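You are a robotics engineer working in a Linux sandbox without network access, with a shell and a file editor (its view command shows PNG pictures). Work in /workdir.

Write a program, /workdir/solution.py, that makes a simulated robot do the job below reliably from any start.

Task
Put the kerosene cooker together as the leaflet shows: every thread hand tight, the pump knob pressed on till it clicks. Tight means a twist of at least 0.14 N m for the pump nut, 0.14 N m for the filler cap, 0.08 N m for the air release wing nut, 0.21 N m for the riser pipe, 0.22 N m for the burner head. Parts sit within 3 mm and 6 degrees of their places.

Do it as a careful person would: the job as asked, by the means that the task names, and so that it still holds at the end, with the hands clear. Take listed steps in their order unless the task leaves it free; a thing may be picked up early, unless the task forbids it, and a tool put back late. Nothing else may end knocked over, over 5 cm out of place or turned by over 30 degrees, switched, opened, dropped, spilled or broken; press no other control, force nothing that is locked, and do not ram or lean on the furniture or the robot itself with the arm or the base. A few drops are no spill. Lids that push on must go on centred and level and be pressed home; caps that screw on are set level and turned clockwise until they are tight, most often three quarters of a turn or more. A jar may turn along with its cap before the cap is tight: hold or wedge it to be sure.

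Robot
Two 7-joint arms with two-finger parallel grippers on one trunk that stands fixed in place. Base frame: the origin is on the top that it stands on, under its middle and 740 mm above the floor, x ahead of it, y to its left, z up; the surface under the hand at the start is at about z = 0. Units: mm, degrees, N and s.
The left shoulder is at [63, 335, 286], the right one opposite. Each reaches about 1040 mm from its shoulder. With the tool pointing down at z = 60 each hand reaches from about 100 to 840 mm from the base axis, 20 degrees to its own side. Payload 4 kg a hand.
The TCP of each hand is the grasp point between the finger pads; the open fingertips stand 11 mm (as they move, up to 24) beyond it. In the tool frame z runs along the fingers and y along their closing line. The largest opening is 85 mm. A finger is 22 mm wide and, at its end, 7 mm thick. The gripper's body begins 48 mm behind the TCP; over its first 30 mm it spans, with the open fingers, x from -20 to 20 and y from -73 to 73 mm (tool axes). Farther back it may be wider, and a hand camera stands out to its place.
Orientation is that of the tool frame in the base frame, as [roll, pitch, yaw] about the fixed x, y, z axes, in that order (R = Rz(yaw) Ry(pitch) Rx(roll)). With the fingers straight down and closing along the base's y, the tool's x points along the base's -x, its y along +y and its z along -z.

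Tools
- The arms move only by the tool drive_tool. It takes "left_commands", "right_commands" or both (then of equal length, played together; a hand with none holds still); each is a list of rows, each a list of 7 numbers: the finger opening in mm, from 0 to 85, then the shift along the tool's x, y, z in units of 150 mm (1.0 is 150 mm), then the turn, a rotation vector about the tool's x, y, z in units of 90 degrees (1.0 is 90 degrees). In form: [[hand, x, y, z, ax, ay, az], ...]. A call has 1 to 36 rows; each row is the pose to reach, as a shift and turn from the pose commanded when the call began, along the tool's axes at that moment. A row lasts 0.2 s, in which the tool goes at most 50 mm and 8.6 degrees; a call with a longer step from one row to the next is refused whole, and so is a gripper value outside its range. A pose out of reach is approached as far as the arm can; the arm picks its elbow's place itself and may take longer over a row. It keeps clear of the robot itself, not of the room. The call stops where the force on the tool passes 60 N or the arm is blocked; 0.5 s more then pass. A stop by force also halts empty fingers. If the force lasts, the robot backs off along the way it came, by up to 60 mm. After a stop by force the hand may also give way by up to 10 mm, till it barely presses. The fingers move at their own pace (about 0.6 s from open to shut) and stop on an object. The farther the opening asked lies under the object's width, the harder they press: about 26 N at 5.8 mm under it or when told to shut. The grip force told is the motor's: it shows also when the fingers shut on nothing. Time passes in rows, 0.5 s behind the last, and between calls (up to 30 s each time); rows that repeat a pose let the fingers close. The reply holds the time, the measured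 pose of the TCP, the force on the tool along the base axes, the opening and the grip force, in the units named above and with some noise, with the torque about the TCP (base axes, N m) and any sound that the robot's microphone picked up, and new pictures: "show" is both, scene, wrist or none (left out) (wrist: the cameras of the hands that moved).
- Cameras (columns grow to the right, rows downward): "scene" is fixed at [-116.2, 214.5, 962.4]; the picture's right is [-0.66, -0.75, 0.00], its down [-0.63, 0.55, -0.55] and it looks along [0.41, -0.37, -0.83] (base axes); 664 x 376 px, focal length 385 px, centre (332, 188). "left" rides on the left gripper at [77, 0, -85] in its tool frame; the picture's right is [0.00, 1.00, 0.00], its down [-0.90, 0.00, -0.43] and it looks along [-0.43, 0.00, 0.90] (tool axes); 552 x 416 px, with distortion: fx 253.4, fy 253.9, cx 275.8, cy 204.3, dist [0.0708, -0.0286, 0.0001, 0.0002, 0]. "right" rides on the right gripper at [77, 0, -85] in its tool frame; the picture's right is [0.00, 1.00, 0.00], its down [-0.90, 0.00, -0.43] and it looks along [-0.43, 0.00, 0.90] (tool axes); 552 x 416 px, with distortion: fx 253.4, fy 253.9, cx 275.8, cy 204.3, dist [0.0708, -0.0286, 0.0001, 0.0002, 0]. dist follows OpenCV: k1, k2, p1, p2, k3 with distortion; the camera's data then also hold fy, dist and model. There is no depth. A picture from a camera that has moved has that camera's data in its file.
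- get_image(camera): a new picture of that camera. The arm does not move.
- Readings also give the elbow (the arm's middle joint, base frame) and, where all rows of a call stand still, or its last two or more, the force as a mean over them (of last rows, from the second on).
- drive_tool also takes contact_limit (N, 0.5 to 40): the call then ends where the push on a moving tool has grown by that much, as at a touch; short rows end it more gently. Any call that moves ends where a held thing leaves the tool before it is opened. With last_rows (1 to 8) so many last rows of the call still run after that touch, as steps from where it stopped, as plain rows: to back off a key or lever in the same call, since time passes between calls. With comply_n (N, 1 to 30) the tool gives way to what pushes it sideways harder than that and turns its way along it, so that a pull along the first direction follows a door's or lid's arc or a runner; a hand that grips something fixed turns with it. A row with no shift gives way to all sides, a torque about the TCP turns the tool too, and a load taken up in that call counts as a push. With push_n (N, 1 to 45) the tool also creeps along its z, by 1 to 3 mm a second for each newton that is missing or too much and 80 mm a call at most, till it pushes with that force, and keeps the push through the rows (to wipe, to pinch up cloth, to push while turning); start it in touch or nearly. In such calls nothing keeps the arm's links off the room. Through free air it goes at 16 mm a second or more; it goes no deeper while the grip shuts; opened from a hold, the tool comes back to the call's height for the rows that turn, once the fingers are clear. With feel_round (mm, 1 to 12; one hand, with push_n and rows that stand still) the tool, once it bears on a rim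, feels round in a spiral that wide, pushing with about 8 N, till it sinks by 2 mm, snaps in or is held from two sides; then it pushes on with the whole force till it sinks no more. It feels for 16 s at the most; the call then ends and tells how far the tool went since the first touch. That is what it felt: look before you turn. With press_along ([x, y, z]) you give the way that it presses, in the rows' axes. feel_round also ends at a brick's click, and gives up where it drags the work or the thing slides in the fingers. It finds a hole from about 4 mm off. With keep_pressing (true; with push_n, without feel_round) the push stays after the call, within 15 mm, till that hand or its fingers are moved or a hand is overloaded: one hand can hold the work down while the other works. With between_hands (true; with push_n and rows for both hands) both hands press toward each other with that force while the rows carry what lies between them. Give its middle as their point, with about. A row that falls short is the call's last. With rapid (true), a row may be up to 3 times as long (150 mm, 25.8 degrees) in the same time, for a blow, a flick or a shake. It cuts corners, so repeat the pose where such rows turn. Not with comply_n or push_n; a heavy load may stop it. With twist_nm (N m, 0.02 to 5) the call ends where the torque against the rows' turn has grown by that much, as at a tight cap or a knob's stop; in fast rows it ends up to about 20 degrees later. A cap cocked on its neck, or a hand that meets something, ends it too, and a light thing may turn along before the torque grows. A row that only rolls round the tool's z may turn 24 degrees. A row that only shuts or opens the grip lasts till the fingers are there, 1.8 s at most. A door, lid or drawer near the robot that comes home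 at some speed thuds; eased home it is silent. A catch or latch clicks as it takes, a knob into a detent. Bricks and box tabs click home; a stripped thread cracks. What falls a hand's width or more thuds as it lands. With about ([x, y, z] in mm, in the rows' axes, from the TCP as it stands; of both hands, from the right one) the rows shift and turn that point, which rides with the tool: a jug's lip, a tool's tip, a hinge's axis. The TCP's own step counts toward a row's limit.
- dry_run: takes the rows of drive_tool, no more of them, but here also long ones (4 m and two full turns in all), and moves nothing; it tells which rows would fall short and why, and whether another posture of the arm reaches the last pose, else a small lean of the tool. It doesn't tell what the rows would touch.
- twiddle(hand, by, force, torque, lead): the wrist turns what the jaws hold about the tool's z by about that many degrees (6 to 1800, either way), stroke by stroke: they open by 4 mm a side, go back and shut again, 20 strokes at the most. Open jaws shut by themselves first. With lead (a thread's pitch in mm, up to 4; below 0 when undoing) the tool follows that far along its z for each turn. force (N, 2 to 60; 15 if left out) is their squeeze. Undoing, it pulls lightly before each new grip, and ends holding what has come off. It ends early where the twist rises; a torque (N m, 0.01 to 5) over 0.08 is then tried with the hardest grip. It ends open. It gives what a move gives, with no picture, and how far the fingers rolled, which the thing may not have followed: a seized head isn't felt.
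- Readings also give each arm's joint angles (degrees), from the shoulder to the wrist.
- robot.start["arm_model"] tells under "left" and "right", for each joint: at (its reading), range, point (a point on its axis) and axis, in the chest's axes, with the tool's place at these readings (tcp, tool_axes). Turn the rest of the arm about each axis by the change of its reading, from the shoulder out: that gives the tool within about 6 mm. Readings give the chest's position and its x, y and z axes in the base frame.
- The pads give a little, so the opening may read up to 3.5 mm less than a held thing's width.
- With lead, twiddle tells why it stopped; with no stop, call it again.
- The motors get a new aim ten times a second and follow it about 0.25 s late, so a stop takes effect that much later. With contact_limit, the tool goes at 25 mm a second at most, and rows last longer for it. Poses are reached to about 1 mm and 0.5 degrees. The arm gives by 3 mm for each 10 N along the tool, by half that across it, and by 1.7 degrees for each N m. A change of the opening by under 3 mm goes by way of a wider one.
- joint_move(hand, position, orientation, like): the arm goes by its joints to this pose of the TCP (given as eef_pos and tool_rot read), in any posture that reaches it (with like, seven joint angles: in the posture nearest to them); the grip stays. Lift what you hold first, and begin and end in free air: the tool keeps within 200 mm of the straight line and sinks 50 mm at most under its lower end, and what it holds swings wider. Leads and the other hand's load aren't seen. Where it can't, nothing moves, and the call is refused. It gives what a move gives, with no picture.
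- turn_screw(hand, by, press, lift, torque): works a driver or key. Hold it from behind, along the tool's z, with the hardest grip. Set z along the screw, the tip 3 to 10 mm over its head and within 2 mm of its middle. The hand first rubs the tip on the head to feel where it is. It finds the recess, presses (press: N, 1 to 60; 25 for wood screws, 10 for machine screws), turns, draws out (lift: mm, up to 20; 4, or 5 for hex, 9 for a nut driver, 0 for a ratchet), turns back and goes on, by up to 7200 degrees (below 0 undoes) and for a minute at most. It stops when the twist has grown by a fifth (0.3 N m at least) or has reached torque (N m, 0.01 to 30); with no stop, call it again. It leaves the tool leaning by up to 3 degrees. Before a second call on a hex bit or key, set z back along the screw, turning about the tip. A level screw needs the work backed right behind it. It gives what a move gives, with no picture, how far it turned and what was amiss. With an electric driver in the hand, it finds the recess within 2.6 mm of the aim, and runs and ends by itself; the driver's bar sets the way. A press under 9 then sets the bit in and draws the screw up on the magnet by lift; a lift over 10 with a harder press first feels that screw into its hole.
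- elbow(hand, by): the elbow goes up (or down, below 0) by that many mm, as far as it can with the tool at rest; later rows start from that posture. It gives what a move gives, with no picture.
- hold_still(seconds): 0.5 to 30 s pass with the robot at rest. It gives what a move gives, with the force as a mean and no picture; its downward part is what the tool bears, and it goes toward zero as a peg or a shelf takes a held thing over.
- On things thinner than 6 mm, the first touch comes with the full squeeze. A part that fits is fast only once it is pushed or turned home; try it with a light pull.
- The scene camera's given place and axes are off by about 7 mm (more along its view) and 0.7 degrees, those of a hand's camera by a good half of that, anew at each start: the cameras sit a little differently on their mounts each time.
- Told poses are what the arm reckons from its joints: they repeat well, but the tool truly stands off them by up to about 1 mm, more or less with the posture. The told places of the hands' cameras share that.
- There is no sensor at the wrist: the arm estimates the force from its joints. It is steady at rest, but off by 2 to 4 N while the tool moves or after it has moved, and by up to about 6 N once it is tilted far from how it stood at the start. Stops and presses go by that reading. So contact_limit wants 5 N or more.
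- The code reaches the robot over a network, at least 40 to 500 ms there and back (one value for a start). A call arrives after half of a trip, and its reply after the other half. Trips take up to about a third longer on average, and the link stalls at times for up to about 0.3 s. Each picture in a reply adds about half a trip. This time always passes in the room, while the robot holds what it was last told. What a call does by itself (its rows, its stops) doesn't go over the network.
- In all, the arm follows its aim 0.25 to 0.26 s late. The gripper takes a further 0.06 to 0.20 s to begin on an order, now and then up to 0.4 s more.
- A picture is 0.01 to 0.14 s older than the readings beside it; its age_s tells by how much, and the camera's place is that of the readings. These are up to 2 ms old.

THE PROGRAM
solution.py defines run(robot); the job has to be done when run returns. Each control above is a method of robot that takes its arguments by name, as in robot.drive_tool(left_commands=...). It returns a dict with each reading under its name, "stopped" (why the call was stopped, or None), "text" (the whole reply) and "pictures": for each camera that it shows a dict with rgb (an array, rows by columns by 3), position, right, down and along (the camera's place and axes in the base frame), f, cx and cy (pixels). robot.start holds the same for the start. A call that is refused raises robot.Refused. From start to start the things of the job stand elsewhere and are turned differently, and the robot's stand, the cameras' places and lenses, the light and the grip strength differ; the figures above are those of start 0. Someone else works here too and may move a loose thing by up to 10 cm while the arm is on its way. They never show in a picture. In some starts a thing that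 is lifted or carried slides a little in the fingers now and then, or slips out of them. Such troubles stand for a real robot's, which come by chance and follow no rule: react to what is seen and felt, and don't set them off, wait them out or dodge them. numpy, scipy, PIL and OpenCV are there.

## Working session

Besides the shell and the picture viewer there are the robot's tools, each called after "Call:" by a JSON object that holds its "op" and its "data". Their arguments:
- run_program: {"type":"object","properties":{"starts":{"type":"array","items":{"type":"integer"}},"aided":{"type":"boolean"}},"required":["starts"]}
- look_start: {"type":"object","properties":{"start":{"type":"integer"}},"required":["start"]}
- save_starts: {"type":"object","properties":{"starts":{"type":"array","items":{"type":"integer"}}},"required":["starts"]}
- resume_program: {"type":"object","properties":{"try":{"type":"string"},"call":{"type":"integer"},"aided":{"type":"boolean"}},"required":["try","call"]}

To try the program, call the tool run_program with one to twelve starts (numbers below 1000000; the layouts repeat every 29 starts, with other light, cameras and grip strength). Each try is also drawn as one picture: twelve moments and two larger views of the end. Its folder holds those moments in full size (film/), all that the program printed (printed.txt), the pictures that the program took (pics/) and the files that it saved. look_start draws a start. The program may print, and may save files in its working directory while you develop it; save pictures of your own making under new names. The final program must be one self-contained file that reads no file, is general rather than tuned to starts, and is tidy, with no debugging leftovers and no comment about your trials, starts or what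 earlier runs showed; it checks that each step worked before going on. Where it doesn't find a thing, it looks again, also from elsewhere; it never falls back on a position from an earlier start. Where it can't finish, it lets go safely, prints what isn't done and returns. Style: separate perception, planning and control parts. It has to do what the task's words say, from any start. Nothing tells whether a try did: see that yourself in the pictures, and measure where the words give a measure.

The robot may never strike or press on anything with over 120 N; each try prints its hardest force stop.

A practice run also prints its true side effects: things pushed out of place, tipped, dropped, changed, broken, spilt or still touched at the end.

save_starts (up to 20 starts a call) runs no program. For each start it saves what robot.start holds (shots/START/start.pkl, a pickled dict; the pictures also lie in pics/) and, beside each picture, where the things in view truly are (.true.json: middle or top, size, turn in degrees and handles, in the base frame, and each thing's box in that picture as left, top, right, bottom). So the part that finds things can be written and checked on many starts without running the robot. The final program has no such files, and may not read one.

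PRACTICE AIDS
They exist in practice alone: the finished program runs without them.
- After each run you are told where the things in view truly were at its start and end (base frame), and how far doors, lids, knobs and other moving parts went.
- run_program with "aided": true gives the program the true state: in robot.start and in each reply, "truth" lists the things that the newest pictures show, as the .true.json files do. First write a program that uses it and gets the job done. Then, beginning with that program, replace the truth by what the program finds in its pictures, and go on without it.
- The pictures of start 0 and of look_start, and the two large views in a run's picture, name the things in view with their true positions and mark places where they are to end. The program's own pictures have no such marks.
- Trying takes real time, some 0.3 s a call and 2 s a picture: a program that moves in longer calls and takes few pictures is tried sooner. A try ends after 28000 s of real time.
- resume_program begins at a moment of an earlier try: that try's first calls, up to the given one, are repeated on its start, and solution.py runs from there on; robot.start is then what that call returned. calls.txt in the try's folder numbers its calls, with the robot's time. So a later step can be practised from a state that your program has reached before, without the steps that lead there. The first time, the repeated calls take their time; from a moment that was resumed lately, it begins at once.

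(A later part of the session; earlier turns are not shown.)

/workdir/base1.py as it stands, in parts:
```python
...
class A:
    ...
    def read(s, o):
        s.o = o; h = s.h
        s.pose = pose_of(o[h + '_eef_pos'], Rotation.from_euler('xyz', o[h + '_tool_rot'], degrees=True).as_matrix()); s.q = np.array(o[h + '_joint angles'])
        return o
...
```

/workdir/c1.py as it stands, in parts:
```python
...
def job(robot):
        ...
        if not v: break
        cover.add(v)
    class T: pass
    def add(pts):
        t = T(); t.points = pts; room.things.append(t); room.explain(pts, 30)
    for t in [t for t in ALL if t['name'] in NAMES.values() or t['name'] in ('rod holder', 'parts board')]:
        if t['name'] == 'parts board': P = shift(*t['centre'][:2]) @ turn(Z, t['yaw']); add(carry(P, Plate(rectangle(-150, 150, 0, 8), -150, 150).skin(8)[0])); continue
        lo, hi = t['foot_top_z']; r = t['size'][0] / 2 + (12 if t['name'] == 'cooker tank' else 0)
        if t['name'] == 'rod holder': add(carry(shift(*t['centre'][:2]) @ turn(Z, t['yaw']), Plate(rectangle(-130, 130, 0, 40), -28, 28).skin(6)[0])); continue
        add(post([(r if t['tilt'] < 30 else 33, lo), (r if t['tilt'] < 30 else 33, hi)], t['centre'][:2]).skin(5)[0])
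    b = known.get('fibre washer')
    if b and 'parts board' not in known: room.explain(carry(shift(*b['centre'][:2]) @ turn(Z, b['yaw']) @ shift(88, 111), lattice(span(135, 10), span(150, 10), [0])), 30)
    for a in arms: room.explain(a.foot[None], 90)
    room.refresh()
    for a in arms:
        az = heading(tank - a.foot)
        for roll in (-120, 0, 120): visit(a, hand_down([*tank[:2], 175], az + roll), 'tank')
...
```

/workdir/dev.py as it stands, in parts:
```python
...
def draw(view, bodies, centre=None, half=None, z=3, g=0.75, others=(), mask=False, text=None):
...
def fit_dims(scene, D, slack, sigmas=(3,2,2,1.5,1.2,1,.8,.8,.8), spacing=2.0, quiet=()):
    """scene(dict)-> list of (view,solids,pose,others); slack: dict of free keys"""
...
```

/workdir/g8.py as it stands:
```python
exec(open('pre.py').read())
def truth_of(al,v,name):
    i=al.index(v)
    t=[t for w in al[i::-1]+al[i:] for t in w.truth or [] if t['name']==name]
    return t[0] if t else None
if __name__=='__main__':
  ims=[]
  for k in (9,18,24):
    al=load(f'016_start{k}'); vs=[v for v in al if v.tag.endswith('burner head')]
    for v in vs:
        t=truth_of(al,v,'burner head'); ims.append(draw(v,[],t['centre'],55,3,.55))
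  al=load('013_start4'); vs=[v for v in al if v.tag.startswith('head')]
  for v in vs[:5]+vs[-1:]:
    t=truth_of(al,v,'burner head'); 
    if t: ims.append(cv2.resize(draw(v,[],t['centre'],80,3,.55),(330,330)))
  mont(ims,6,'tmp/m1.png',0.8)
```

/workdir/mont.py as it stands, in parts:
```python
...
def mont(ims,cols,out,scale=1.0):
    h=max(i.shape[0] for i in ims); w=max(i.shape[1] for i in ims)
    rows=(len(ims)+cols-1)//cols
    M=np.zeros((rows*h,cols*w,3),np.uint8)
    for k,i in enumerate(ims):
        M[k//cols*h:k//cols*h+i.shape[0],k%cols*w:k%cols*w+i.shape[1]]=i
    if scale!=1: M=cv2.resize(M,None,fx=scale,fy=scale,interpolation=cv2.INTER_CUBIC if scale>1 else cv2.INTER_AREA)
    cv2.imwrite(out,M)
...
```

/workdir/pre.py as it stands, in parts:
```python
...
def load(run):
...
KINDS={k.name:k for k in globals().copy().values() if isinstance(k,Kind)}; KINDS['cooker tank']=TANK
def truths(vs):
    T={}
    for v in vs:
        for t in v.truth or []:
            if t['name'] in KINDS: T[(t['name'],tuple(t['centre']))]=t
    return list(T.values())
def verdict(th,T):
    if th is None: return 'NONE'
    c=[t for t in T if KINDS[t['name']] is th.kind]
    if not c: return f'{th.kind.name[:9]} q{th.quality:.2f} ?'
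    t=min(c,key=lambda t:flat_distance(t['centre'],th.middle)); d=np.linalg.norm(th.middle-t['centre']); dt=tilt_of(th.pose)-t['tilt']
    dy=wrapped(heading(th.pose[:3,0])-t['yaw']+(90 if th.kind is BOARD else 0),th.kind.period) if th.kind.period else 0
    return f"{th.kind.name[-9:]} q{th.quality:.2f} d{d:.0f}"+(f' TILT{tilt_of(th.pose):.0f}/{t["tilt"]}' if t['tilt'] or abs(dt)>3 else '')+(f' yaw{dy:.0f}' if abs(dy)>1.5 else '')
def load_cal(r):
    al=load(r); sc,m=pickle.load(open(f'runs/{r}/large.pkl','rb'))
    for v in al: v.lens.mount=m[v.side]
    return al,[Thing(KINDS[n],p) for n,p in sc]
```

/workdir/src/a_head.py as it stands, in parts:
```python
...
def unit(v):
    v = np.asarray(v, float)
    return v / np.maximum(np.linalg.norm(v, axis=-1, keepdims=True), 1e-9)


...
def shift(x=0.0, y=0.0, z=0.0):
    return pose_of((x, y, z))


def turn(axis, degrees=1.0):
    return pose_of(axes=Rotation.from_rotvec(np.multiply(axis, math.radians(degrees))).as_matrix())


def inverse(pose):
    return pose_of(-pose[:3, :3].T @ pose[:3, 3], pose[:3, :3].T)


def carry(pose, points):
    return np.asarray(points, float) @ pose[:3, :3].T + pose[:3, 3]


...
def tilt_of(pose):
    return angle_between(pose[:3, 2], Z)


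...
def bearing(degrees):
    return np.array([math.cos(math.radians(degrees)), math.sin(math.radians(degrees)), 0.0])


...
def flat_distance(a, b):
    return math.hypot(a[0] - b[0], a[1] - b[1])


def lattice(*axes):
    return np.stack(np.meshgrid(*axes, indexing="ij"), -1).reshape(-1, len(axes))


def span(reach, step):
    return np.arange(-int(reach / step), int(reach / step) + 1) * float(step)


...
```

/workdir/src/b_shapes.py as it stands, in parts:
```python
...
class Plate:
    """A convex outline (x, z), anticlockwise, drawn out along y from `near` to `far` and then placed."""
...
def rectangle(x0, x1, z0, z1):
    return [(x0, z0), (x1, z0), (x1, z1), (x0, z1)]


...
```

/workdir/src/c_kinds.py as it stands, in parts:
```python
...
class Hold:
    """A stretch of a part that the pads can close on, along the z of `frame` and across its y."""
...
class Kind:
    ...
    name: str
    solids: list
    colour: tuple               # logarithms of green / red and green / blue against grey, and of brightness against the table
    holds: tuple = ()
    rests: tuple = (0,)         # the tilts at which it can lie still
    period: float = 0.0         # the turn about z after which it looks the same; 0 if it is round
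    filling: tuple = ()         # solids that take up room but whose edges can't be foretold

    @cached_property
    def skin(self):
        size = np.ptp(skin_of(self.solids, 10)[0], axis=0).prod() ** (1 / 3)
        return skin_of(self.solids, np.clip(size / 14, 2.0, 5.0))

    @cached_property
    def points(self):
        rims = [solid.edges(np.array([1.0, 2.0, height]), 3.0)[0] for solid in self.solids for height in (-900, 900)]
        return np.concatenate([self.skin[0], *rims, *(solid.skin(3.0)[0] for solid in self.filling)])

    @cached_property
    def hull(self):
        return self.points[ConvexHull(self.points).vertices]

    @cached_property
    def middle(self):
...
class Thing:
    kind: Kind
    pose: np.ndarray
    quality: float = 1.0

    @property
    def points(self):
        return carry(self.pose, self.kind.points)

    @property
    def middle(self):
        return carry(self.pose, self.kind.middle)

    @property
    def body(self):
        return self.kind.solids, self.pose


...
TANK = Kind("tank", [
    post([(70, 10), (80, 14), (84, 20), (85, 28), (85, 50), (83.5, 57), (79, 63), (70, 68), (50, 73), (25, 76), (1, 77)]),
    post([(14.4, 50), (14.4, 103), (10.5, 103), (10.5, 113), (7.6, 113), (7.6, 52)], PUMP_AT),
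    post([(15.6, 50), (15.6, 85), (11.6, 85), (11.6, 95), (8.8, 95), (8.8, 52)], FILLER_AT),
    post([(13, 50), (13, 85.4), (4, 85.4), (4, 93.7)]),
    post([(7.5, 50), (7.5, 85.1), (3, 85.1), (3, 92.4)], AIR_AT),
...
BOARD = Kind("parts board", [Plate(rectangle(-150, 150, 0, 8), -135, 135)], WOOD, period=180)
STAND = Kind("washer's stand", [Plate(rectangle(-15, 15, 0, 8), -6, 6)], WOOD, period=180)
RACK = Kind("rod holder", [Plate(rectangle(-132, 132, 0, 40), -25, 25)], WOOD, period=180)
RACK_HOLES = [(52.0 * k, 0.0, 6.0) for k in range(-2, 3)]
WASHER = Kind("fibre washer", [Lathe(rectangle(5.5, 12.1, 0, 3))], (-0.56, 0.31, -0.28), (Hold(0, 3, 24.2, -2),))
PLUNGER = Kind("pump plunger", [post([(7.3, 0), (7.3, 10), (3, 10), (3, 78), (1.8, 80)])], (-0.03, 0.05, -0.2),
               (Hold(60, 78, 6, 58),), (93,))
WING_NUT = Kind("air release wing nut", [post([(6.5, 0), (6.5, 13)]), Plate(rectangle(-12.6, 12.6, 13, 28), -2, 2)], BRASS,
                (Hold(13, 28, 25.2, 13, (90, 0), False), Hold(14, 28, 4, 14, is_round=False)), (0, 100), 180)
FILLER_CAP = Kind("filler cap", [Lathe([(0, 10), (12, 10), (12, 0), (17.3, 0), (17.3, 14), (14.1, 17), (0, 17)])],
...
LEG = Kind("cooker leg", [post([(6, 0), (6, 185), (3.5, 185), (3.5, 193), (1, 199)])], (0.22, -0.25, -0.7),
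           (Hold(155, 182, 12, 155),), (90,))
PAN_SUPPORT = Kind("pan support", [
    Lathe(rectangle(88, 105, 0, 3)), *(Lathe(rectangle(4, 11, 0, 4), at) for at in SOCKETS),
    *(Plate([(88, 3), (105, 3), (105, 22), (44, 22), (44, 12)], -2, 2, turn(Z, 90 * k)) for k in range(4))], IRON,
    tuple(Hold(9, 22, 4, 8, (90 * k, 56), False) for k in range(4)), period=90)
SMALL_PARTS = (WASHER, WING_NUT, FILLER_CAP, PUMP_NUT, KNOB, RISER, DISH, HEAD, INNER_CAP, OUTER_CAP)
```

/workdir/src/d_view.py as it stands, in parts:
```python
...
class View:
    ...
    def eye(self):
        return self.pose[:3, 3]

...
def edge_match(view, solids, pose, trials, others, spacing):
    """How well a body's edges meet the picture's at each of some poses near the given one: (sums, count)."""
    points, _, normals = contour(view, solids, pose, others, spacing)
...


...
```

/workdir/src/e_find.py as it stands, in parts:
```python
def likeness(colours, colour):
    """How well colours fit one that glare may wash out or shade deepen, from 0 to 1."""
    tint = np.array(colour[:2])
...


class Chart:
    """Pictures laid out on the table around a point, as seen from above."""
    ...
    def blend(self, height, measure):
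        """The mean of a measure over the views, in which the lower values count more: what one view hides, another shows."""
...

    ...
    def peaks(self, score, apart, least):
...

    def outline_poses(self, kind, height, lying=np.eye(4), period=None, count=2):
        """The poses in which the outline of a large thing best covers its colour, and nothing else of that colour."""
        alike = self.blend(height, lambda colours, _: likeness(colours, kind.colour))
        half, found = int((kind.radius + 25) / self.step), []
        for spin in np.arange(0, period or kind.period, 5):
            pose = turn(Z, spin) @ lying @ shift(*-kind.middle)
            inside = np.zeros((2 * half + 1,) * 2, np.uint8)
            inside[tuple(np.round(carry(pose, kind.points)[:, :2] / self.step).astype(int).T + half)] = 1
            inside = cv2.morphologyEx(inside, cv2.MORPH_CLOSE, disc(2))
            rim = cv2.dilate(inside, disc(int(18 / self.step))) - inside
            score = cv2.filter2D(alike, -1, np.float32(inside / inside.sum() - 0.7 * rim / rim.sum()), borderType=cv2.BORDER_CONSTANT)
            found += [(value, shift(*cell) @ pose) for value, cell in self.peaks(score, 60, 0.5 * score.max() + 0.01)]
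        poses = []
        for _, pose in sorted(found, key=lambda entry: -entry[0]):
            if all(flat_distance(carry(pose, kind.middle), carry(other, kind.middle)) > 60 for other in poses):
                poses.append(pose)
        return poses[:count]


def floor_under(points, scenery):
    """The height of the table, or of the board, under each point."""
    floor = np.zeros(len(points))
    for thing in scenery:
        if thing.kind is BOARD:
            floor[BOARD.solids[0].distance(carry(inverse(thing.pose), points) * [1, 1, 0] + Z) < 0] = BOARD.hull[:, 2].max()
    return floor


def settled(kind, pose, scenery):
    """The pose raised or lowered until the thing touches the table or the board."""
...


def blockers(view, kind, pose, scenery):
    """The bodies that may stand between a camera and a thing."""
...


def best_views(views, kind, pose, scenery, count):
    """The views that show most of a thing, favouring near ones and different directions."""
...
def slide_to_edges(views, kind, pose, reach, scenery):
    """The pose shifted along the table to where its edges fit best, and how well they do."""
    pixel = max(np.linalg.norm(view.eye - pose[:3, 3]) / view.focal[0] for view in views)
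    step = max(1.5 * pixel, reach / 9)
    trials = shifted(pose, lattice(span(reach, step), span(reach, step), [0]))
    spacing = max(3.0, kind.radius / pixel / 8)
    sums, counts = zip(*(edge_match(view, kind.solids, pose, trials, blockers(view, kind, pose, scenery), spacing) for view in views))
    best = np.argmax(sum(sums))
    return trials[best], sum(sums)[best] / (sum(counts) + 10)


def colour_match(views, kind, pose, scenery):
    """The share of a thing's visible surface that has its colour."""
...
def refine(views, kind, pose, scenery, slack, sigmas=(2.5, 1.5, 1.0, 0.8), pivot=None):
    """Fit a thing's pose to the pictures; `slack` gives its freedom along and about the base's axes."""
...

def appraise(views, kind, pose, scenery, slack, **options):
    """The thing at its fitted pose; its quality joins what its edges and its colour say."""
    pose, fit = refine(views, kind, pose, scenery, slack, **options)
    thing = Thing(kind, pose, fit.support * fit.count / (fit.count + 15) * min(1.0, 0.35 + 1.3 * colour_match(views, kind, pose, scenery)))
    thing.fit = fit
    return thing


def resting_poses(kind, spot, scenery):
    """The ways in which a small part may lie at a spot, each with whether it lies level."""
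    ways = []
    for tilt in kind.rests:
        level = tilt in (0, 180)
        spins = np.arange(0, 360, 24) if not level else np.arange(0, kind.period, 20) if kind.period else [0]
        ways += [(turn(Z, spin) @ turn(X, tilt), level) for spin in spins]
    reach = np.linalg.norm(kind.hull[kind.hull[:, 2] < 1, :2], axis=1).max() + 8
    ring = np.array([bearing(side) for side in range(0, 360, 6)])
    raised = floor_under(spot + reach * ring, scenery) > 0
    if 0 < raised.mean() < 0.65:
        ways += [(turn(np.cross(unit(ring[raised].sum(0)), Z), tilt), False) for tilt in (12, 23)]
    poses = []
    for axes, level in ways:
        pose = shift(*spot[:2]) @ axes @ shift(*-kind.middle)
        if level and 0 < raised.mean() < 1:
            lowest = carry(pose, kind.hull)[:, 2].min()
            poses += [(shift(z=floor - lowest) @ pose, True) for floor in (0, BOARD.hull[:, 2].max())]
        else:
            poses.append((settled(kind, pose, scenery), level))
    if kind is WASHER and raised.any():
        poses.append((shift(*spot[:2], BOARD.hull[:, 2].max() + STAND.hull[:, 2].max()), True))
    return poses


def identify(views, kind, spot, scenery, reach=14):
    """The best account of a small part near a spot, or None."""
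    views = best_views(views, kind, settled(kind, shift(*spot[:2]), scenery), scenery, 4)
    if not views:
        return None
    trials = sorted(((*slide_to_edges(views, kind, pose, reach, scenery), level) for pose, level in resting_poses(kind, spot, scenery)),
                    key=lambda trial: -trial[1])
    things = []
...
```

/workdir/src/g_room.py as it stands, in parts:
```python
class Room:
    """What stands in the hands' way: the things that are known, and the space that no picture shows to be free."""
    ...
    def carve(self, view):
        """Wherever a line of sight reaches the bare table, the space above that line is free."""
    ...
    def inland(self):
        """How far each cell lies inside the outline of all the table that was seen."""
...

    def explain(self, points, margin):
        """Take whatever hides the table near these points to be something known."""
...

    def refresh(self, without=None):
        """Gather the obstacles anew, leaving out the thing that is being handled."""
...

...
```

View /workdir/start0/pics/000_scene.png

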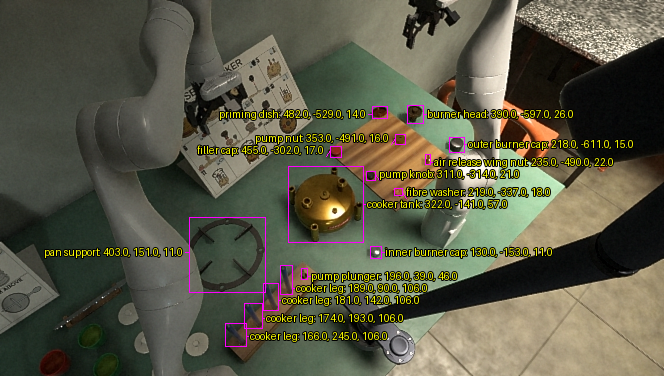

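```bash
cd /workdir; cat > g11.py <<'EOF'
exec(open('g9.py').read().split("if __name__=='__main__':\n  ims=refit")[0])
inst=[]
for k in (0,9,2,4):
    al,sc=load_cal(f'016_start{k}'); rack=[t for t in sc if t.kind is RACK][0]
    T=[t for t in truths(al) if t['name'] in('cooker leg','pump plunger')]
    rods=[(KINDS[t['name']].solids,shift(*t['centre'][:2],6)) for t in T]
    print(k,[carry(inverse(rack.pose),t['centre'])[:2].round(1).tolist() for t in T], [t['size'] for t in truths(al) if t['name']=='rod holder'])
    inst.append((best_views(al,RACK,rack.pose,[],4),rack.pose,rods)); del al
D=dict(l=132,w=25,h=40,rl=6,z1=185,r1=3.5,z2=193,r2=1); S=dict(l=4,w=4,h=3)
for i in range(4):
    for j in range(3): D[f'_{i}{j}']=0.; S[f'_{i}{j}']=3
def scene(d): return [(v,[Plate(rectangle(-d['l'],d['l'],0,d['h']),-d['w'],d['w'])],P@shift(d[f'_{i}0'],d[f'_{i}1'])@turn(Z,d[f'_{i}2']),rods) for i,(vs,P,rods) in enumerate(inst) for v in vs]
D=fit_dims(scene,D,S,sigmas=(5,4,3,3,2,2,1.5,1.2,1,.8,.8))
ims=[draw(v,[(s,p),*o],carry(p,[0,0,50]),130,1,.55) for v,s,p,o in scene(D)][::2]
ims=[cv2.resize(i,(390,390)) for i in ims]
mont(ims,4,'tmp/m1.png')
EOF
python g11.py
```

```text
0 [[-106.2, -1.8], [101.9, -2.0], [49.3, -2.3], [-2.2, -1.9], [-54.8, -2.2]] []
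9 [[-105.8, 2.5], [102.5, 2.2], [50.7, 2.5], [-1.1, 2.8], [-54.0, 2.3]] []
2 [[-105.5, 3.0], [102.1, 3.0], [49.9, 2.4], [-1.7, 3.0], [-53.9, 2.3]] []
4 [[102.3, 2.2], [50.3, 2.2], [-1.7, 2.3], [-53.7, 2.3], [-105.7, 2.4]] []
support 0.65 {'l': 130.02, 'w': 28.15, 'h': 39.7}
```

View /workdir/tmp/m1.png

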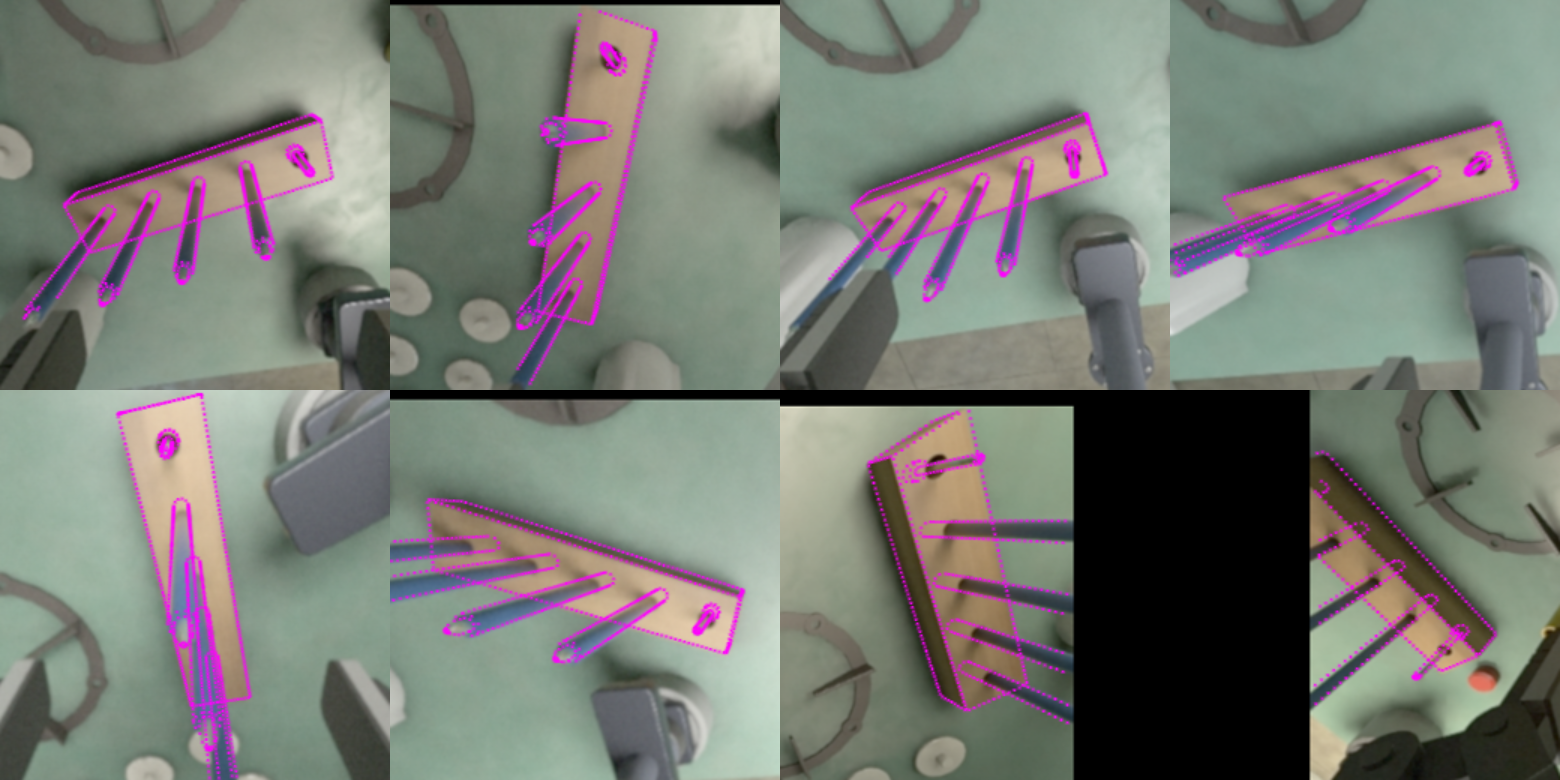

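```bash
cd /workdir; python - <<'EOF'
s=open('src/c_kinds.py').read()
s=s.replace('rectangle(-132, 132, 0, 40), -25, 25)','rectangle(-130, 130, 0, 40), -28, 28)')
s=s.replace('''    quality: float = 1.0

''','''    quality: float = 1.0        # how well the pictures bear it out, from 0 to 1
    edges: int = 0              # how many points of its edges they showed

    @property
    def evidence(self):
        return self.quality * self.edges ** 0.3 * (1 if tilt_of(self.pose) < 1 else 0.92)

''')
s=s.replace("tuple(Hold(9, 22, 4, 8, (90 * k, 56), False) for k in range(4)), period=90)","tuple(Hold(9, 22, 4, 8, (0, x), False) for x in (-56, 56)), period=90)")
s=s.replace("(Hold(13, 28, 25.2, 13, (90, 0), False), Hold(14, 28, 4, 14, is_round=False))","(Hold(14, 28, 4, 14, is_round=False),)")
open('src/c_kinds.py','w').write(s)
s=open('src/e_find.py').read()
i=s.index('def appraise')
s=s[:i]+'''def appraise(views, kind, pose, scenery, slack, **options):
    """The thing at its fitted pose; its quality joins what its edges and its colour say."""
    pose, fit = refine(views, kind, pose, scenery, slack, **options)
    colour = min(1.0, 0.35 + 1.3 * colour_match(views, kind, pose, scenery))
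    return Thing(kind, pose, colour * fit.support * fit.count / (fit.count + 15), fit.count)


def board_edge(kind, spot, scenery):
    """The share of the ground around a part that is board, and the direction in which that lies."""
    reach = np.linalg.norm(kind.hull[kind.hull[:, 2] < 1, :2], axis=1).max() + 8
    ring = np.array([bearing(side) for side in range(0, 360, 6)])
    raised = floor_under(spot + reach * ring, scenery) > 0
    return raised.mean(), unit(ring[raised].sum(0))


def level_poses(kind, spot, scenery):
    """The ways in which a part may stand at a spot, upright or upside down."""
    share, _ = board_edge(kind, spot, scenery)
    floors = [0.0] * bool(share < 1) + [BOARD.height] * bool(share > 0)
    if kind is WASHER and share > 0:
        floors.append(BOARD.height + STAND.height)
    spins = np.arange(0, kind.period, 20) if kind.period else [0]
    return [shift(*spot[:2], floor + kind.middle[2]) @ turn(Z, spin) @ turn(X, tilt) @ shift(*-kind.middle)
            for tilt in kind.rests if tilt in (0, 180) for spin in spins for floor in floors]


def odd_poses(kind, spot, scenery):
    """The ways in which a part may lie on its side at a spot, or lean on the board's edge."""
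    ways = [turn(Z, spin) @ turn(X, tilt) for tilt in kind.rests if tilt not in (0, 180)
            for spin in np.linspace(0, 360, int(1.1 * kind.radius), endpoint=False)]
    share, uphill = board_edge(kind, spot, scenery)
    if 0 < share < 0.65:
        ways += [turn(np.cross(uphill, Z), tilt) for tilt in (12, 23)]
    return [settled(kind, shift(*spot[:2]) @ axes @ shift(*-kind.middle), scenery) for axes in ways]


def identify(views, kind, spot, scenery, level):
    """The best account of a small part near a spot, standing level or not; None if there is none."""
    views = best_views(views, kind, settled(kind, shift(*spot[:2]), scenery), scenery, 4)
    poses = (level_poses if level else odd_poses)(kind, spot * [1, 1, 0], scenery) if views else []
    trials = sorted((slide_to_edges(views, kind, pose, 15, scenery) for pose in poses), key=lambda trial: -trial[1])
    slack = [3, 3, 0.3, 0.01, 0.01, 12] if level else [3, 3, 1.5, 6, 6, 12]
    return likeliest(appraise(views, kind, pose, scenery, slack) for pose, match in trials[:3] if match > max(0.1, 0.75 * trials[0][1]))


def likeliest(things):
    return max(filter(None, things), key=lambda thing: thing.evidence, default=None)


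def find_large(views, chart, kind, scenery):
    """The likeliest pose of a large thing that stands level on the table, or None."""
    height, spins = {TANK: (55, span(180, 6)), BOARD: (8, span(6, 2)), RACK: (38, span(6, 2)), PAN_SUPPORT: (4, span(45, 5))}[kind]
    things = []
    for pose in chart.outline_poses(kind, height, period=90 if kind is TANK else kind.period):
        pose = shift(z=-pose[2, 3]) @ pose
        seen = best_views(views, kind, pose, scenery, 5)
        if seen:
            pose = max((slide_to_edges(seen[:3], kind, pose @ turn(Z, spin), 18, scenery) for spin in spins), key=lambda trial: trial[1])[0]
            things.append(appraise(seen, kind, pose, scenery, [4, 4, 0.01, 0.01, 0.01, 3], sigmas=(3, 2, 1.5, 1, 0.8)))
    return max(things, key=lambda thing: thing.quality, default=None)


def standing_rod(views, kind, foot, scenery):
    """The account of a rod that stands in a hole, or None."""
    pose = shift(*foot)
    views = best_views(views, kind, pose, scenery, 4)
    if not views:
        return None
    leans = np.array([pose @ turn([*lean, 0]) for lean in lattice(span(5, 0.5), span(5, 0.5))])
    match = sum(edge_match(view, kind.solids, pose, leans, blockers(view, kind, pose, scenery), 4)[0] for view in views)
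    best = np.argmax(match * (1 - 0.03 * np.array([tilt_of(lean) for lean in leans])))
    return appraise(views, kind, leans[best], scenery, [1.5, 1.5, 0.3, 1, 1, 0.01], pivot=(0, 0, 0))


def find_rods(views, rack, scenery):
    """What stands in each hole of the rod holder."""
    rods = [likeliest(standing_rod(views, kind, foot, scenery) for kind in (LEG, PLUNGER)) for foot in carry(rack.pose, RACK_HOLES)]
    return [rod for rod in rods if rod and rod.quality > DOUBTFUL]


def find_lying_rod(views, chart, kind, scenery):
    """The likeliest pose of a rod that lies on the table, or None."""
    trials = []
    for pose in chart.outline_poses(kind, 6, turn(X, kind.rests[0]), 360, 4):
        middle = shift(*carry(pose, kind.middle))
        seen = best_views(views, kind, settled(kind, pose, scenery), scenery, 4)
        turned = [settled(kind, middle @ turn(Z, end + spin) @ inverse(middle) @ pose, scenery) for end in (0, 180) for spin in span(6, 1.5)]
        if seen:
            trials.append((seen, max((slide_to_edges(seen, kind, pose, 15, scenery) for pose in turned), key=lambda trial: trial[1])[0]))
    return likeliest(appraise(seen, kind, pose, scenery, [3, 3, 1.5, 2, 2, 3]) for seen, pose in trials)


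def find_small(views, chart, kinds, scenery, is_open):
    """Match small parts to the places where something stands out from the table or the board."""
    def blurred(measure, size):
        return cv2.GaussianBlur(chart.blend(12, measure), (0, 0), size / chart.step)

    def centred(kind, spot):
        for _ in range(3):
            weight = odd * alike[kind] * (np.linalg.norm(chart.cells - spot, axis=-1) < kind.radius + 6)
            spot = np.tensordot(weight, chart.cells, 2) / weight.sum()
        return spot

    odd = blurred(chart.oddness, 7)
    alike = {kind: blurred(lambda colours, _: likeness(colours, kind.colour), 5) for kind in kinds}
    spots = [cell for _, cell in chart.peaks(odd, 20, 0.12) if is_open(cell)]
    found, offers = [], []
    for level, least in ((True, SURE), (False, DOUBTFUL)):
        for spot in spots:
            if all(flat_distance(spot, thing.middle) > 0.6 * thing.kind.radius + 8 for thing in found):
                near = np.linalg.norm(chart.cells - spot, axis=-1) < 12
                offers += [identify(views, kind, spot if level else centred(kind, spot), scenery, level) for kind in kinds
                           if alike[kind][near].max() > 0.15 and all(thing.kind is not kind for thing in found)]
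        for offer in sorted(filter(None, offers), key=lambda thing: -thing.quality):
            if offer.quality > least and not any(offer.kind is thing.kind or overlap(offer, thing) for thing in found):
                found.append(offer)
    return found


def overlap(a, b):
    """Whether two small things are too near each other for both to be real."""
    return flat_distance(a.middle, b.middle) < 0.5 * (a.kind.radius + b.kind.radius)


'''
s='''SURE, LIKELY, DOUBTFUL = 0.52, 0.4, 0.25    # grades of a thing's quality


'''+s
s=s.replace("= BOARD.hull[:, 2].max()\n","= BOARD.height\n")
s=s.replace("def outline_poses(self, kind, height, lying=np.eye(4), period=None, count=2):","def outline_poses(self, kind, height, lying=np.eye(4), period=360, count=2):").replace("np.arange(0, period or kind.period, 5)","np.arange(0, period, 5)")
open('src/e_find.py','w').write(s)
s=open('src/c_kinds.py').read()
s=s.replace('''    @cached_property
    def middle(self):
        return np.array([0, 0, self.points[:, 2].max() / 2])
''','''    @cached_property
    def height(self):
        return self.points[:, 2].max()

    @cached_property
    def middle(self):
        return self.height / 2 * Z
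''')
open('src/c_kinds.py','w').write(s)
EOF
cat > g7.py <<'EOF'
exec(open('pre.py').read())
for r in sys.argv[1:]:
    al,sc=load_cal(r); T=truths(al); vs=[v for v in al if v.tag in('first','survey','tank')]; t0=time.time(); del al
    room=Room([0,0,900])
    for v in vs: room.carve(v)
    ch=Chart(vs,sc[0].middle,630,5.0); sc[2]=find_large(vs,ch,RACK,sc[:2]); rods=find_rods(vs,sc[2],sc)
    print(r,'rack %.2f'%sc[2].quality,' | '.join(verdict(t,T) for t in rods),'%.0fs'%(time.time()-t0)); sc+=rods
    for t in sc: room.explain(t.points,20)
    room.refresh()
    big=cKDTree(np.concatenate([t.points[:,:2] for t in sc if t.kind is not BOARD])); inl=room.inland().reshape(room.SHAPE)
    tall=ndimage.binary_dilation(ndimage.binary_opening(room.heights>=150,np.ones((9,9))),iterations=1)
    def allowed(c):
        i=tuple(np.round((c[:2]-room.CORNER)/10).astype(int))
        return big.query(c[:2])[0]>9 and inl[i]>5 and not tall[i] and min(flat_distance(c,f) for f in ((60,330),(60,-330),(-10,0)))>58 and flat_distance(c,sc[0].middle)<620
    ch=Chart(vs,sc[0].middle,630,3.0)
    chosen=find_small(vs,ch,SMALL_PARTS,sc,allowed)
    print('   ',len(chosen),'%.0fs'%(time.time()-t0),' | '.join(verdict(t,T) for t in chosen),flush=True)
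    pickle.dump([(t.kind.name,t.pose,t.quality) for t in sc+chosen],open(f'runs/{r}/all.pkl','wb'))
EOF
(OMP_NUM_THREADS=1 python g7.py 016_start{21,0,9,18} > tmp/a.txt 2>&1 &  OMP_NUM_THREADS=1 python g7.py 016_start{2,3,4,24} > tmp/b.txt 2>&1; wait); cat tmp/a.txt tmp/b.txt
```

```text
016_start21 rack 0.75 p plunger q0.42 d0 | ooker leg q0.45 d1 2s
    10 19s pump nut q0.76 d1 | iser pipe q0.71 d0 | iller cap q0.65 d1 | pump knob q0.65 d2 | urner cap q0.65 d1 |  wing nut q0.64 d1 | re washer q0.61 d1 | burner he q0.60 ? | ming dish q0.58 d1 | urner cap q0.52 d1
016_start0 rack 0.61 p plunger q0.41 d1 | ooker leg q0.54 d1 | ooker leg q0.46 d1 | ooker leg q0.43 d1 | ooker leg q0.38 d1 2s
    9 28s pump nut q0.66 d1 | iller cap q0.65 d1 | urner cap q0.63 d1 | rner head q0.62 d0 | re washer q0.54 d1 |  wing nut q0.53 d1 | iser pipe q0.61 d2 TILT93/94 | urner cap q0.50 d1 | ming dish q0.45 d1 TILT24/21
016_start9 rack 0.67 p plunger q0.45 d1 | ooker leg q0.44 d2 | ooker leg q0.44 d1 | ooker leg q0.42 d1 | ooker leg q0.41 d1 2s
    10 47s pump knob q0.75 d1 | pump nut q0.67 d1 | iller cap q0.62 d1 | re washer q0.61 d1 | ming dish q0.58 d1 | iser pipe q0.58 d1 | urner cap q0.54 d3 |  wing nut q0.49 d0 yaw-2 | urner cap q0.49 d1 | rner head q0.44 d4 TILT73/70
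016_start18 rack 0.44 p plunger q0.47 d0 | ooker leg q0.48 d1 | ooker leg q0.43 d1 | ooker leg q0.44 d1 | ooker leg q0.44 d1 2s
    10 36s pump knob q0.78 d1 | pump nut q0.77 d1 | iser pipe q0.70 d1 |  wing nut q0.68 d1 | re washer q0.68 d2 | ming dish q0.66 d2 | iller cap q0.61 d1 | urner cap q0.60 d1 | urner cap q0.60 d2 | rner head q0.36 d516 TILT67/71
016_start2 rack 0.61 p plunger q0.38 d1 | ooker leg q0.42 d2 | ooker leg q0.45 d1 | ooker leg q0.49 d2 | ooker leg q0.44 d1 2s
    10 54s pump nut q0.70 d1 | iller cap q0.65 d1 | ming dish q0.64 d1 |  wing nut q0.60 d1 | pump knob q0.54 d1 | iser pipe q0.68 d1 TILT95/94 | urner cap q0.55 d2 TILT12/12 | burner he q0.48 ? | re washer q0.47 d1 | urner cap q0.46 d1
016_start3 rack 0.70 p plunger q0.64 d1 | ooker leg q0.53 d2 | ooker leg q0.56 d1 | ooker leg q0.46 d1 | ooker leg q0.47 d2 2s
    10 20s pump nut q0.70 d2 | urner cap q0.66 d1 | pump knob q0.65 d1 | iser pipe q0.64 d1 | iller cap q0.61 d2 | rner head q0.57 d2 |  wing nut q0.56 d2 | ming dish q0.52 d2 | re washer q0.52 d1 | urner cap q0.41 d8 TILT10/90
016_start4 rack 0.47 p plunger q0.34 d1 | ooker leg q0.40 d1 | ooker leg q0.41 d1 | ooker leg q0.45 d1 2s
    10 41s iser pipe q0.64 d0 | pump nut q0.63 d2 | re washer q0.62 d2 | iller cap q0.61 d1 | urner cap q0.60 d1 | pump knob q0.60 d1 TILT180/180 | ming dish q0.56 d1 |  wing nut q0.54 d1 yaw-3 | urner cap q0.45 d1 | rner head q0.27 d10 TILT160/0
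016_start24 rack 0.52 p plunger q0.27 d1 | ooker leg q0.45 d1 | ooker leg q0.44 d3 | ooker leg q0.45 d2 | ooker leg q0.53 d0 2s
    10 58s iller cap q0.66 d1 | pump knob q0.59 d3 TILT180/180 | pump nut q0.59 d1 | iser pipe q0.55 d1 |  wing nut q0.52 d0 yaw4 | rner head q0.51 d0 TILT73/71 | urner cap q0.49 d1 TILT180/0 | ming dish q0.45 d4 | re washer q0.45 d1 | urner cap q0.43 d2
```

```bash
cd /workdir; cat > g12.py <<'EOF'
exec(open('pre.py').read())
ims=[]
for k,kind in ((0,KNOB),(18,HEAD),(4,HEAD),(3,INNER_CAP),(24,OUTER_CAP),(24,INNER_CAP)):
    r=f'016_start{k}'; al,sc=load_cal(r); T=truths(al); vs=[v for v in al if v.tag in('first','survey','tank')]; del al
    sc=[Thing(KINDS[n],p,q) for n,p,q in pickle.load(open(f'runs/{r}/all.pkl','rb')) if KINDS[n] not in SMALL_PARTS]
    t=[t for t in T if t['name']==kind.name][0]; c=np.array(t['centre'])
    ch=Chart(vs,c,150,3.0); out=''
    for h in (12,25,40):
        odd=cv2.GaussianBlur(ch.blend(h,ch.oddness),(0,0),7/3); al=cv2.GaussianBlur(ch.blend(h,lambda x,_:likeness(x,kind.colour)),(0,0),5/3)
        p=min(ch.peaks(odd,20,0.05),key=lambda p:flat_distance(p[1],c)); out+=f' h{h}: odd{p[0]:.2f} d{flat_distance(p[1],c):.0f} alike{al[46:55,46:55].max():.2f}'
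    a=[identify(vs,kind,c*[1,1,0],sc,l) for l in (True,False)]
    print(k,kind.name,c,out,[verdict(x,T)+f' n{x.edges}' for x in a if x])
    b=likeliest(a)
    for v in best_views(vs,kind,b.pose,sc,4): ims.append(draw(v,[b.body],c,28,3,.6))
    ims+=[ims[-1]*0]*(-len(ims)%4)
mont(ims,8,'tmp/m1.png')
EOF
python g12.py
```

```text
0 pump knob [ 311. -314.   21.]  h12: odd0.77 d4 alike0.15 h25: odd0.75 d3 alike0.61 h40: odd0.46 d7 alike0.20 ['pump knob q0.53 d1 n228', 'pump knob q0.33 d4 TILT66/0 n249']
18 burner head [ 152. -841.   20.]  h12: odd0.86 d9 alike0.49 h25: odd0.87 d9 alike0.48 h40: odd0.85 d7 alike0.60 ['rner head q0.26 d7 TILT0/71 n479', 'rner head q0.56 d1 TILT72/71 n457']
4 burner head [ 354. -310.   34.]  h12: odd0.83 d26 alike0.65 h25: odd0.79 d28 alike0.58 h40: odd0.69 d30 alike0.67 ['rner head q0.62 d1 n535', 'rner head q0.37 d7 TILT162/0 n357']
3 inner burner cap [ 277. -581.   13.]  h12: odd0.47 d13 alike0.65 h25: odd0.41 d8 alike0.70 h40: odd0.38 d13 alike0.77 ['urner cap q0.40 d8 TILT0/90 n135', 'urner cap q0.41 d8 TILT10/90 n136']
24 outer burner cap [  70. -104.   15.]  h12: odd0.83 d17 alike0.49 h25: odd0.79 d26 alike0.55 h40: odd0.72 d30 alike0.51 ['urner cap q0.64 d2 n207', 'urner cap q0.38 d9 TILT84/0 n325']
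24 inner burner cap [508.  48.  11.]  h12: odd0.61 d4 alike0.80 h25: odd0.54 d4 alike0.74 h40: odd0.27 d13 alike0.51 ['urner cap q0.40 d1 n167', 'urner cap q0.30 d4 TILT86/0 n253']
```

View /workdir/tmp/m1.png

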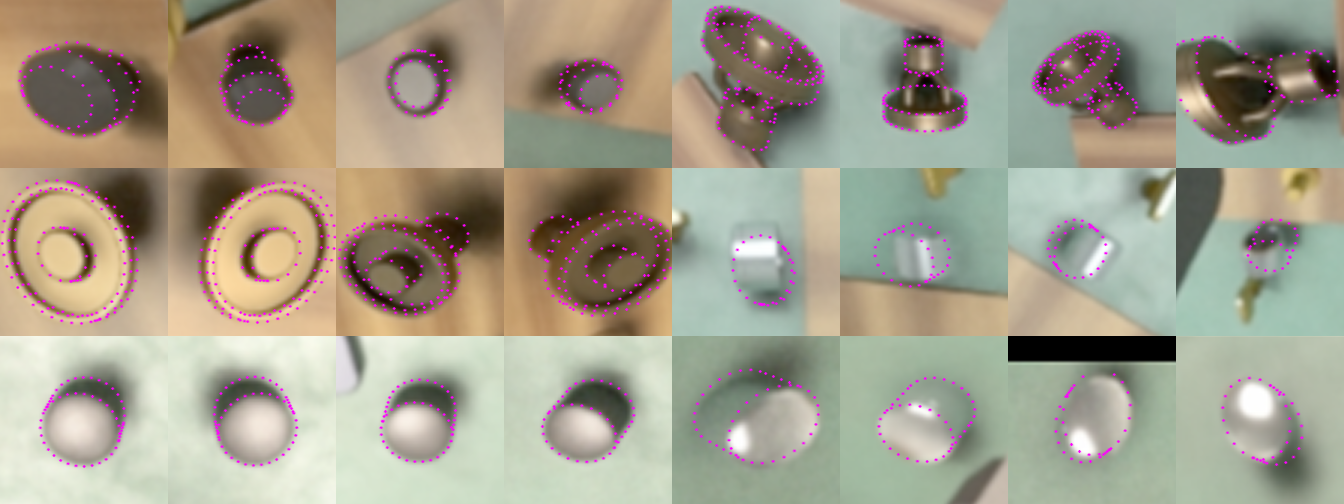

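```bash
cd /workdir; python - <<'EOF'
s=open('src/e_find.py').read()
i=s.index('def find_small'); j=s.index('def overlap')
s=s[:i]+'''def find_small(views, chart, kinds, scenery, is_open):
    """Match small parts to the places where something of their colour stands out from the table or the board."""
    def blurred(height, measure, size):
        return cv2.GaussianBlur(chart.blend(height, measure), (0, 0), size / chart.step)

    odd, spots = {height: blurred(height, chart.oddness, 7) for height in (10, 24)}, {}
    for kind in kinds:
        alike = {height: blurred(height, lambda colours, _: likeness(colours, kind.colour), 5) for height in odd}
        score = np.maximum(*(odd[height] * alike[height] for height in odd))
        spots[kind] = [cell for _, cell in sorted(chart.peaks(score, 20, 0.03), key=lambda peak: -peak[0]) if is_open(cell)]
    found, offers = [], []
    for level, least in ((True, SURE), (False, DOUBTFUL)):
        for kind in set(kinds) - {thing.kind for thing in found}:
            free = [spot for spot in spots[kind] if all(flat_distance(spot, thing.middle) > 0.6 * thing.kind.radius + 8 for thing in found)]
            fresh = [(spot, level) for spot in free[:8]] + [(spot, True) for spot in free[:8] if not level and
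                                                            all(spot is not old for old in spots[kind][:8])]
            offers += [identify(views, kind, spot, scenery, flat) for spot, flat in fresh]
        for offer in sorted(filter(None, offers), key=lambda thing: -thing.quality):
            if offer.quality > least and not any(offer.kind is thing.kind or overlap(offer, thing) for thing in found):
                found.append(offer)
    return found


'''+s[j:]
s=s.replace("step = max(1.5 * pixel, reach / 9)","step = max(1.5 * pixel, reach / 14)")
s=s.replace("trials = sorted((slide_to_edges(views, kind, pose, 15, scenery) for pose in poses)","reach = 14 + kind.radius * (0.45 if level else 0.1)\n    trials = sorted((slide_to_edges(views, kind, pose, reach, scenery) for pose in poses)")
open('src/e_find.py','w').write(s)
EOF
sed -i "s/    print(r,'rack/    if 0: print(r,'rack/; s/); sc+=rods/)\n    sc+=rods/; s/print('   ',len(chosen)/print(r,len(chosen)/" g7.py
(OMP_NUM_THREADS=1 python g7.py 016_start{21,0,9,18} > tmp/a.txt 2>&1 &  OMP_NUM_THREADS=1 python g7.py 016_start{2,3,4,24} > tmp/b.txt 2>&1; wait); cat tmp/a.txt tmp/b.txt
```

```text
016_start21 10 27s pump nut q0.76 d1 | iser pipe q0.72 d0 | iller cap q0.65 d1 | pump knob q0.65 d2 | urner cap q0.64 d1 |  wing nut q0.63 d1 | re washer q0.61 d1 | burner he q0.60 ? | ming dish q0.58 d1 | urner cap q0.51 d1
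016_start0 10 30s iller cap q0.66 d1 | pump nut q0.66 d1 | urner cap q0.63 d1 | rner head q0.62 d0 | re washer q0.54 d1 |  wing nut q0.53 d1 yaw-2 | pump knob q0.53 d1 | iser pipe q0.61 d2 TILT92/94 | ming dish q0.46 d1 TILT23/21 | urner cap q0.36 d598 TILT89/0
016_start9 10 35s pump knob q0.75 d1 | pump nut q0.67 d1 | iller cap q0.62 d1 | re washer q0.61 d1 | iser pipe q0.58 d1 | ming dish q0.57 d1 | urner cap q0.54 d3 | rner head q0.51 d1 TILT72/70 |  wing nut q0.49 d0 yaw-2 | urner cap q0.49 d1
016_start18 10 25s pump knob q0.78 d1 | pump nut q0.77 d1 | iser pipe q0.68 d1 |  wing nut q0.68 d1 | re washer q0.67 d2 | ming dish q0.67 d2 | iller cap q0.61 d1 | urner cap q0.60 d1 | urner cap q0.60 d2 | rner head q0.30 d12 TILT160/71
016_start2 10 49s pump nut q0.70 d1 | iller cap q0.65 d1 | ming dish q0.60 d1 |  wing nut q0.60 d1 | pump knob q0.57 d1 | iser pipe q0.68 d1 TILT95/94 | burner he q0.51 ? | re washer q0.47 d1 | urner cap q0.47 d1 | urner cap q0.41 d4 TILT180/12
016_start3 10 28s pump nut q0.70 d2 | urner cap q0.66 d1 | pump knob q0.65 d1 | iser pipe q0.64 d1 | iller cap q0.61 d2 | rner head q0.57 d2 | re washer q0.53 d2 | ming dish q0.52 d2 |  wing nut q0.56 d2 | urner cap q0.40 d11 TILT12/90
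016_start4 10 23s pump nut q0.64 d2 | iser pipe q0.64 d0 | rner head q0.62 d1 | iller cap q0.60 d1 | urner cap q0.60 d2 | pump knob q0.60 d1 TILT180/180 | re washer q0.57 d2 | ming dish q0.56 d1 |  wing nut q0.54 d1 yaw-3 | urner cap q0.45 d1
016_start24 10 33s iller cap q0.65 d1 | urner cap q0.64 d2 | pump knob q0.59 d3 TILT180/180 | pump nut q0.59 d1 | ming dish q0.59 d1 | iser pipe q0.55 d1 |  wing nut q0.52 d0 yaw4 | rner head q0.47 d1 TILT72/71 | re washer q0.45 d1 | urner cap q0.43 d2
```

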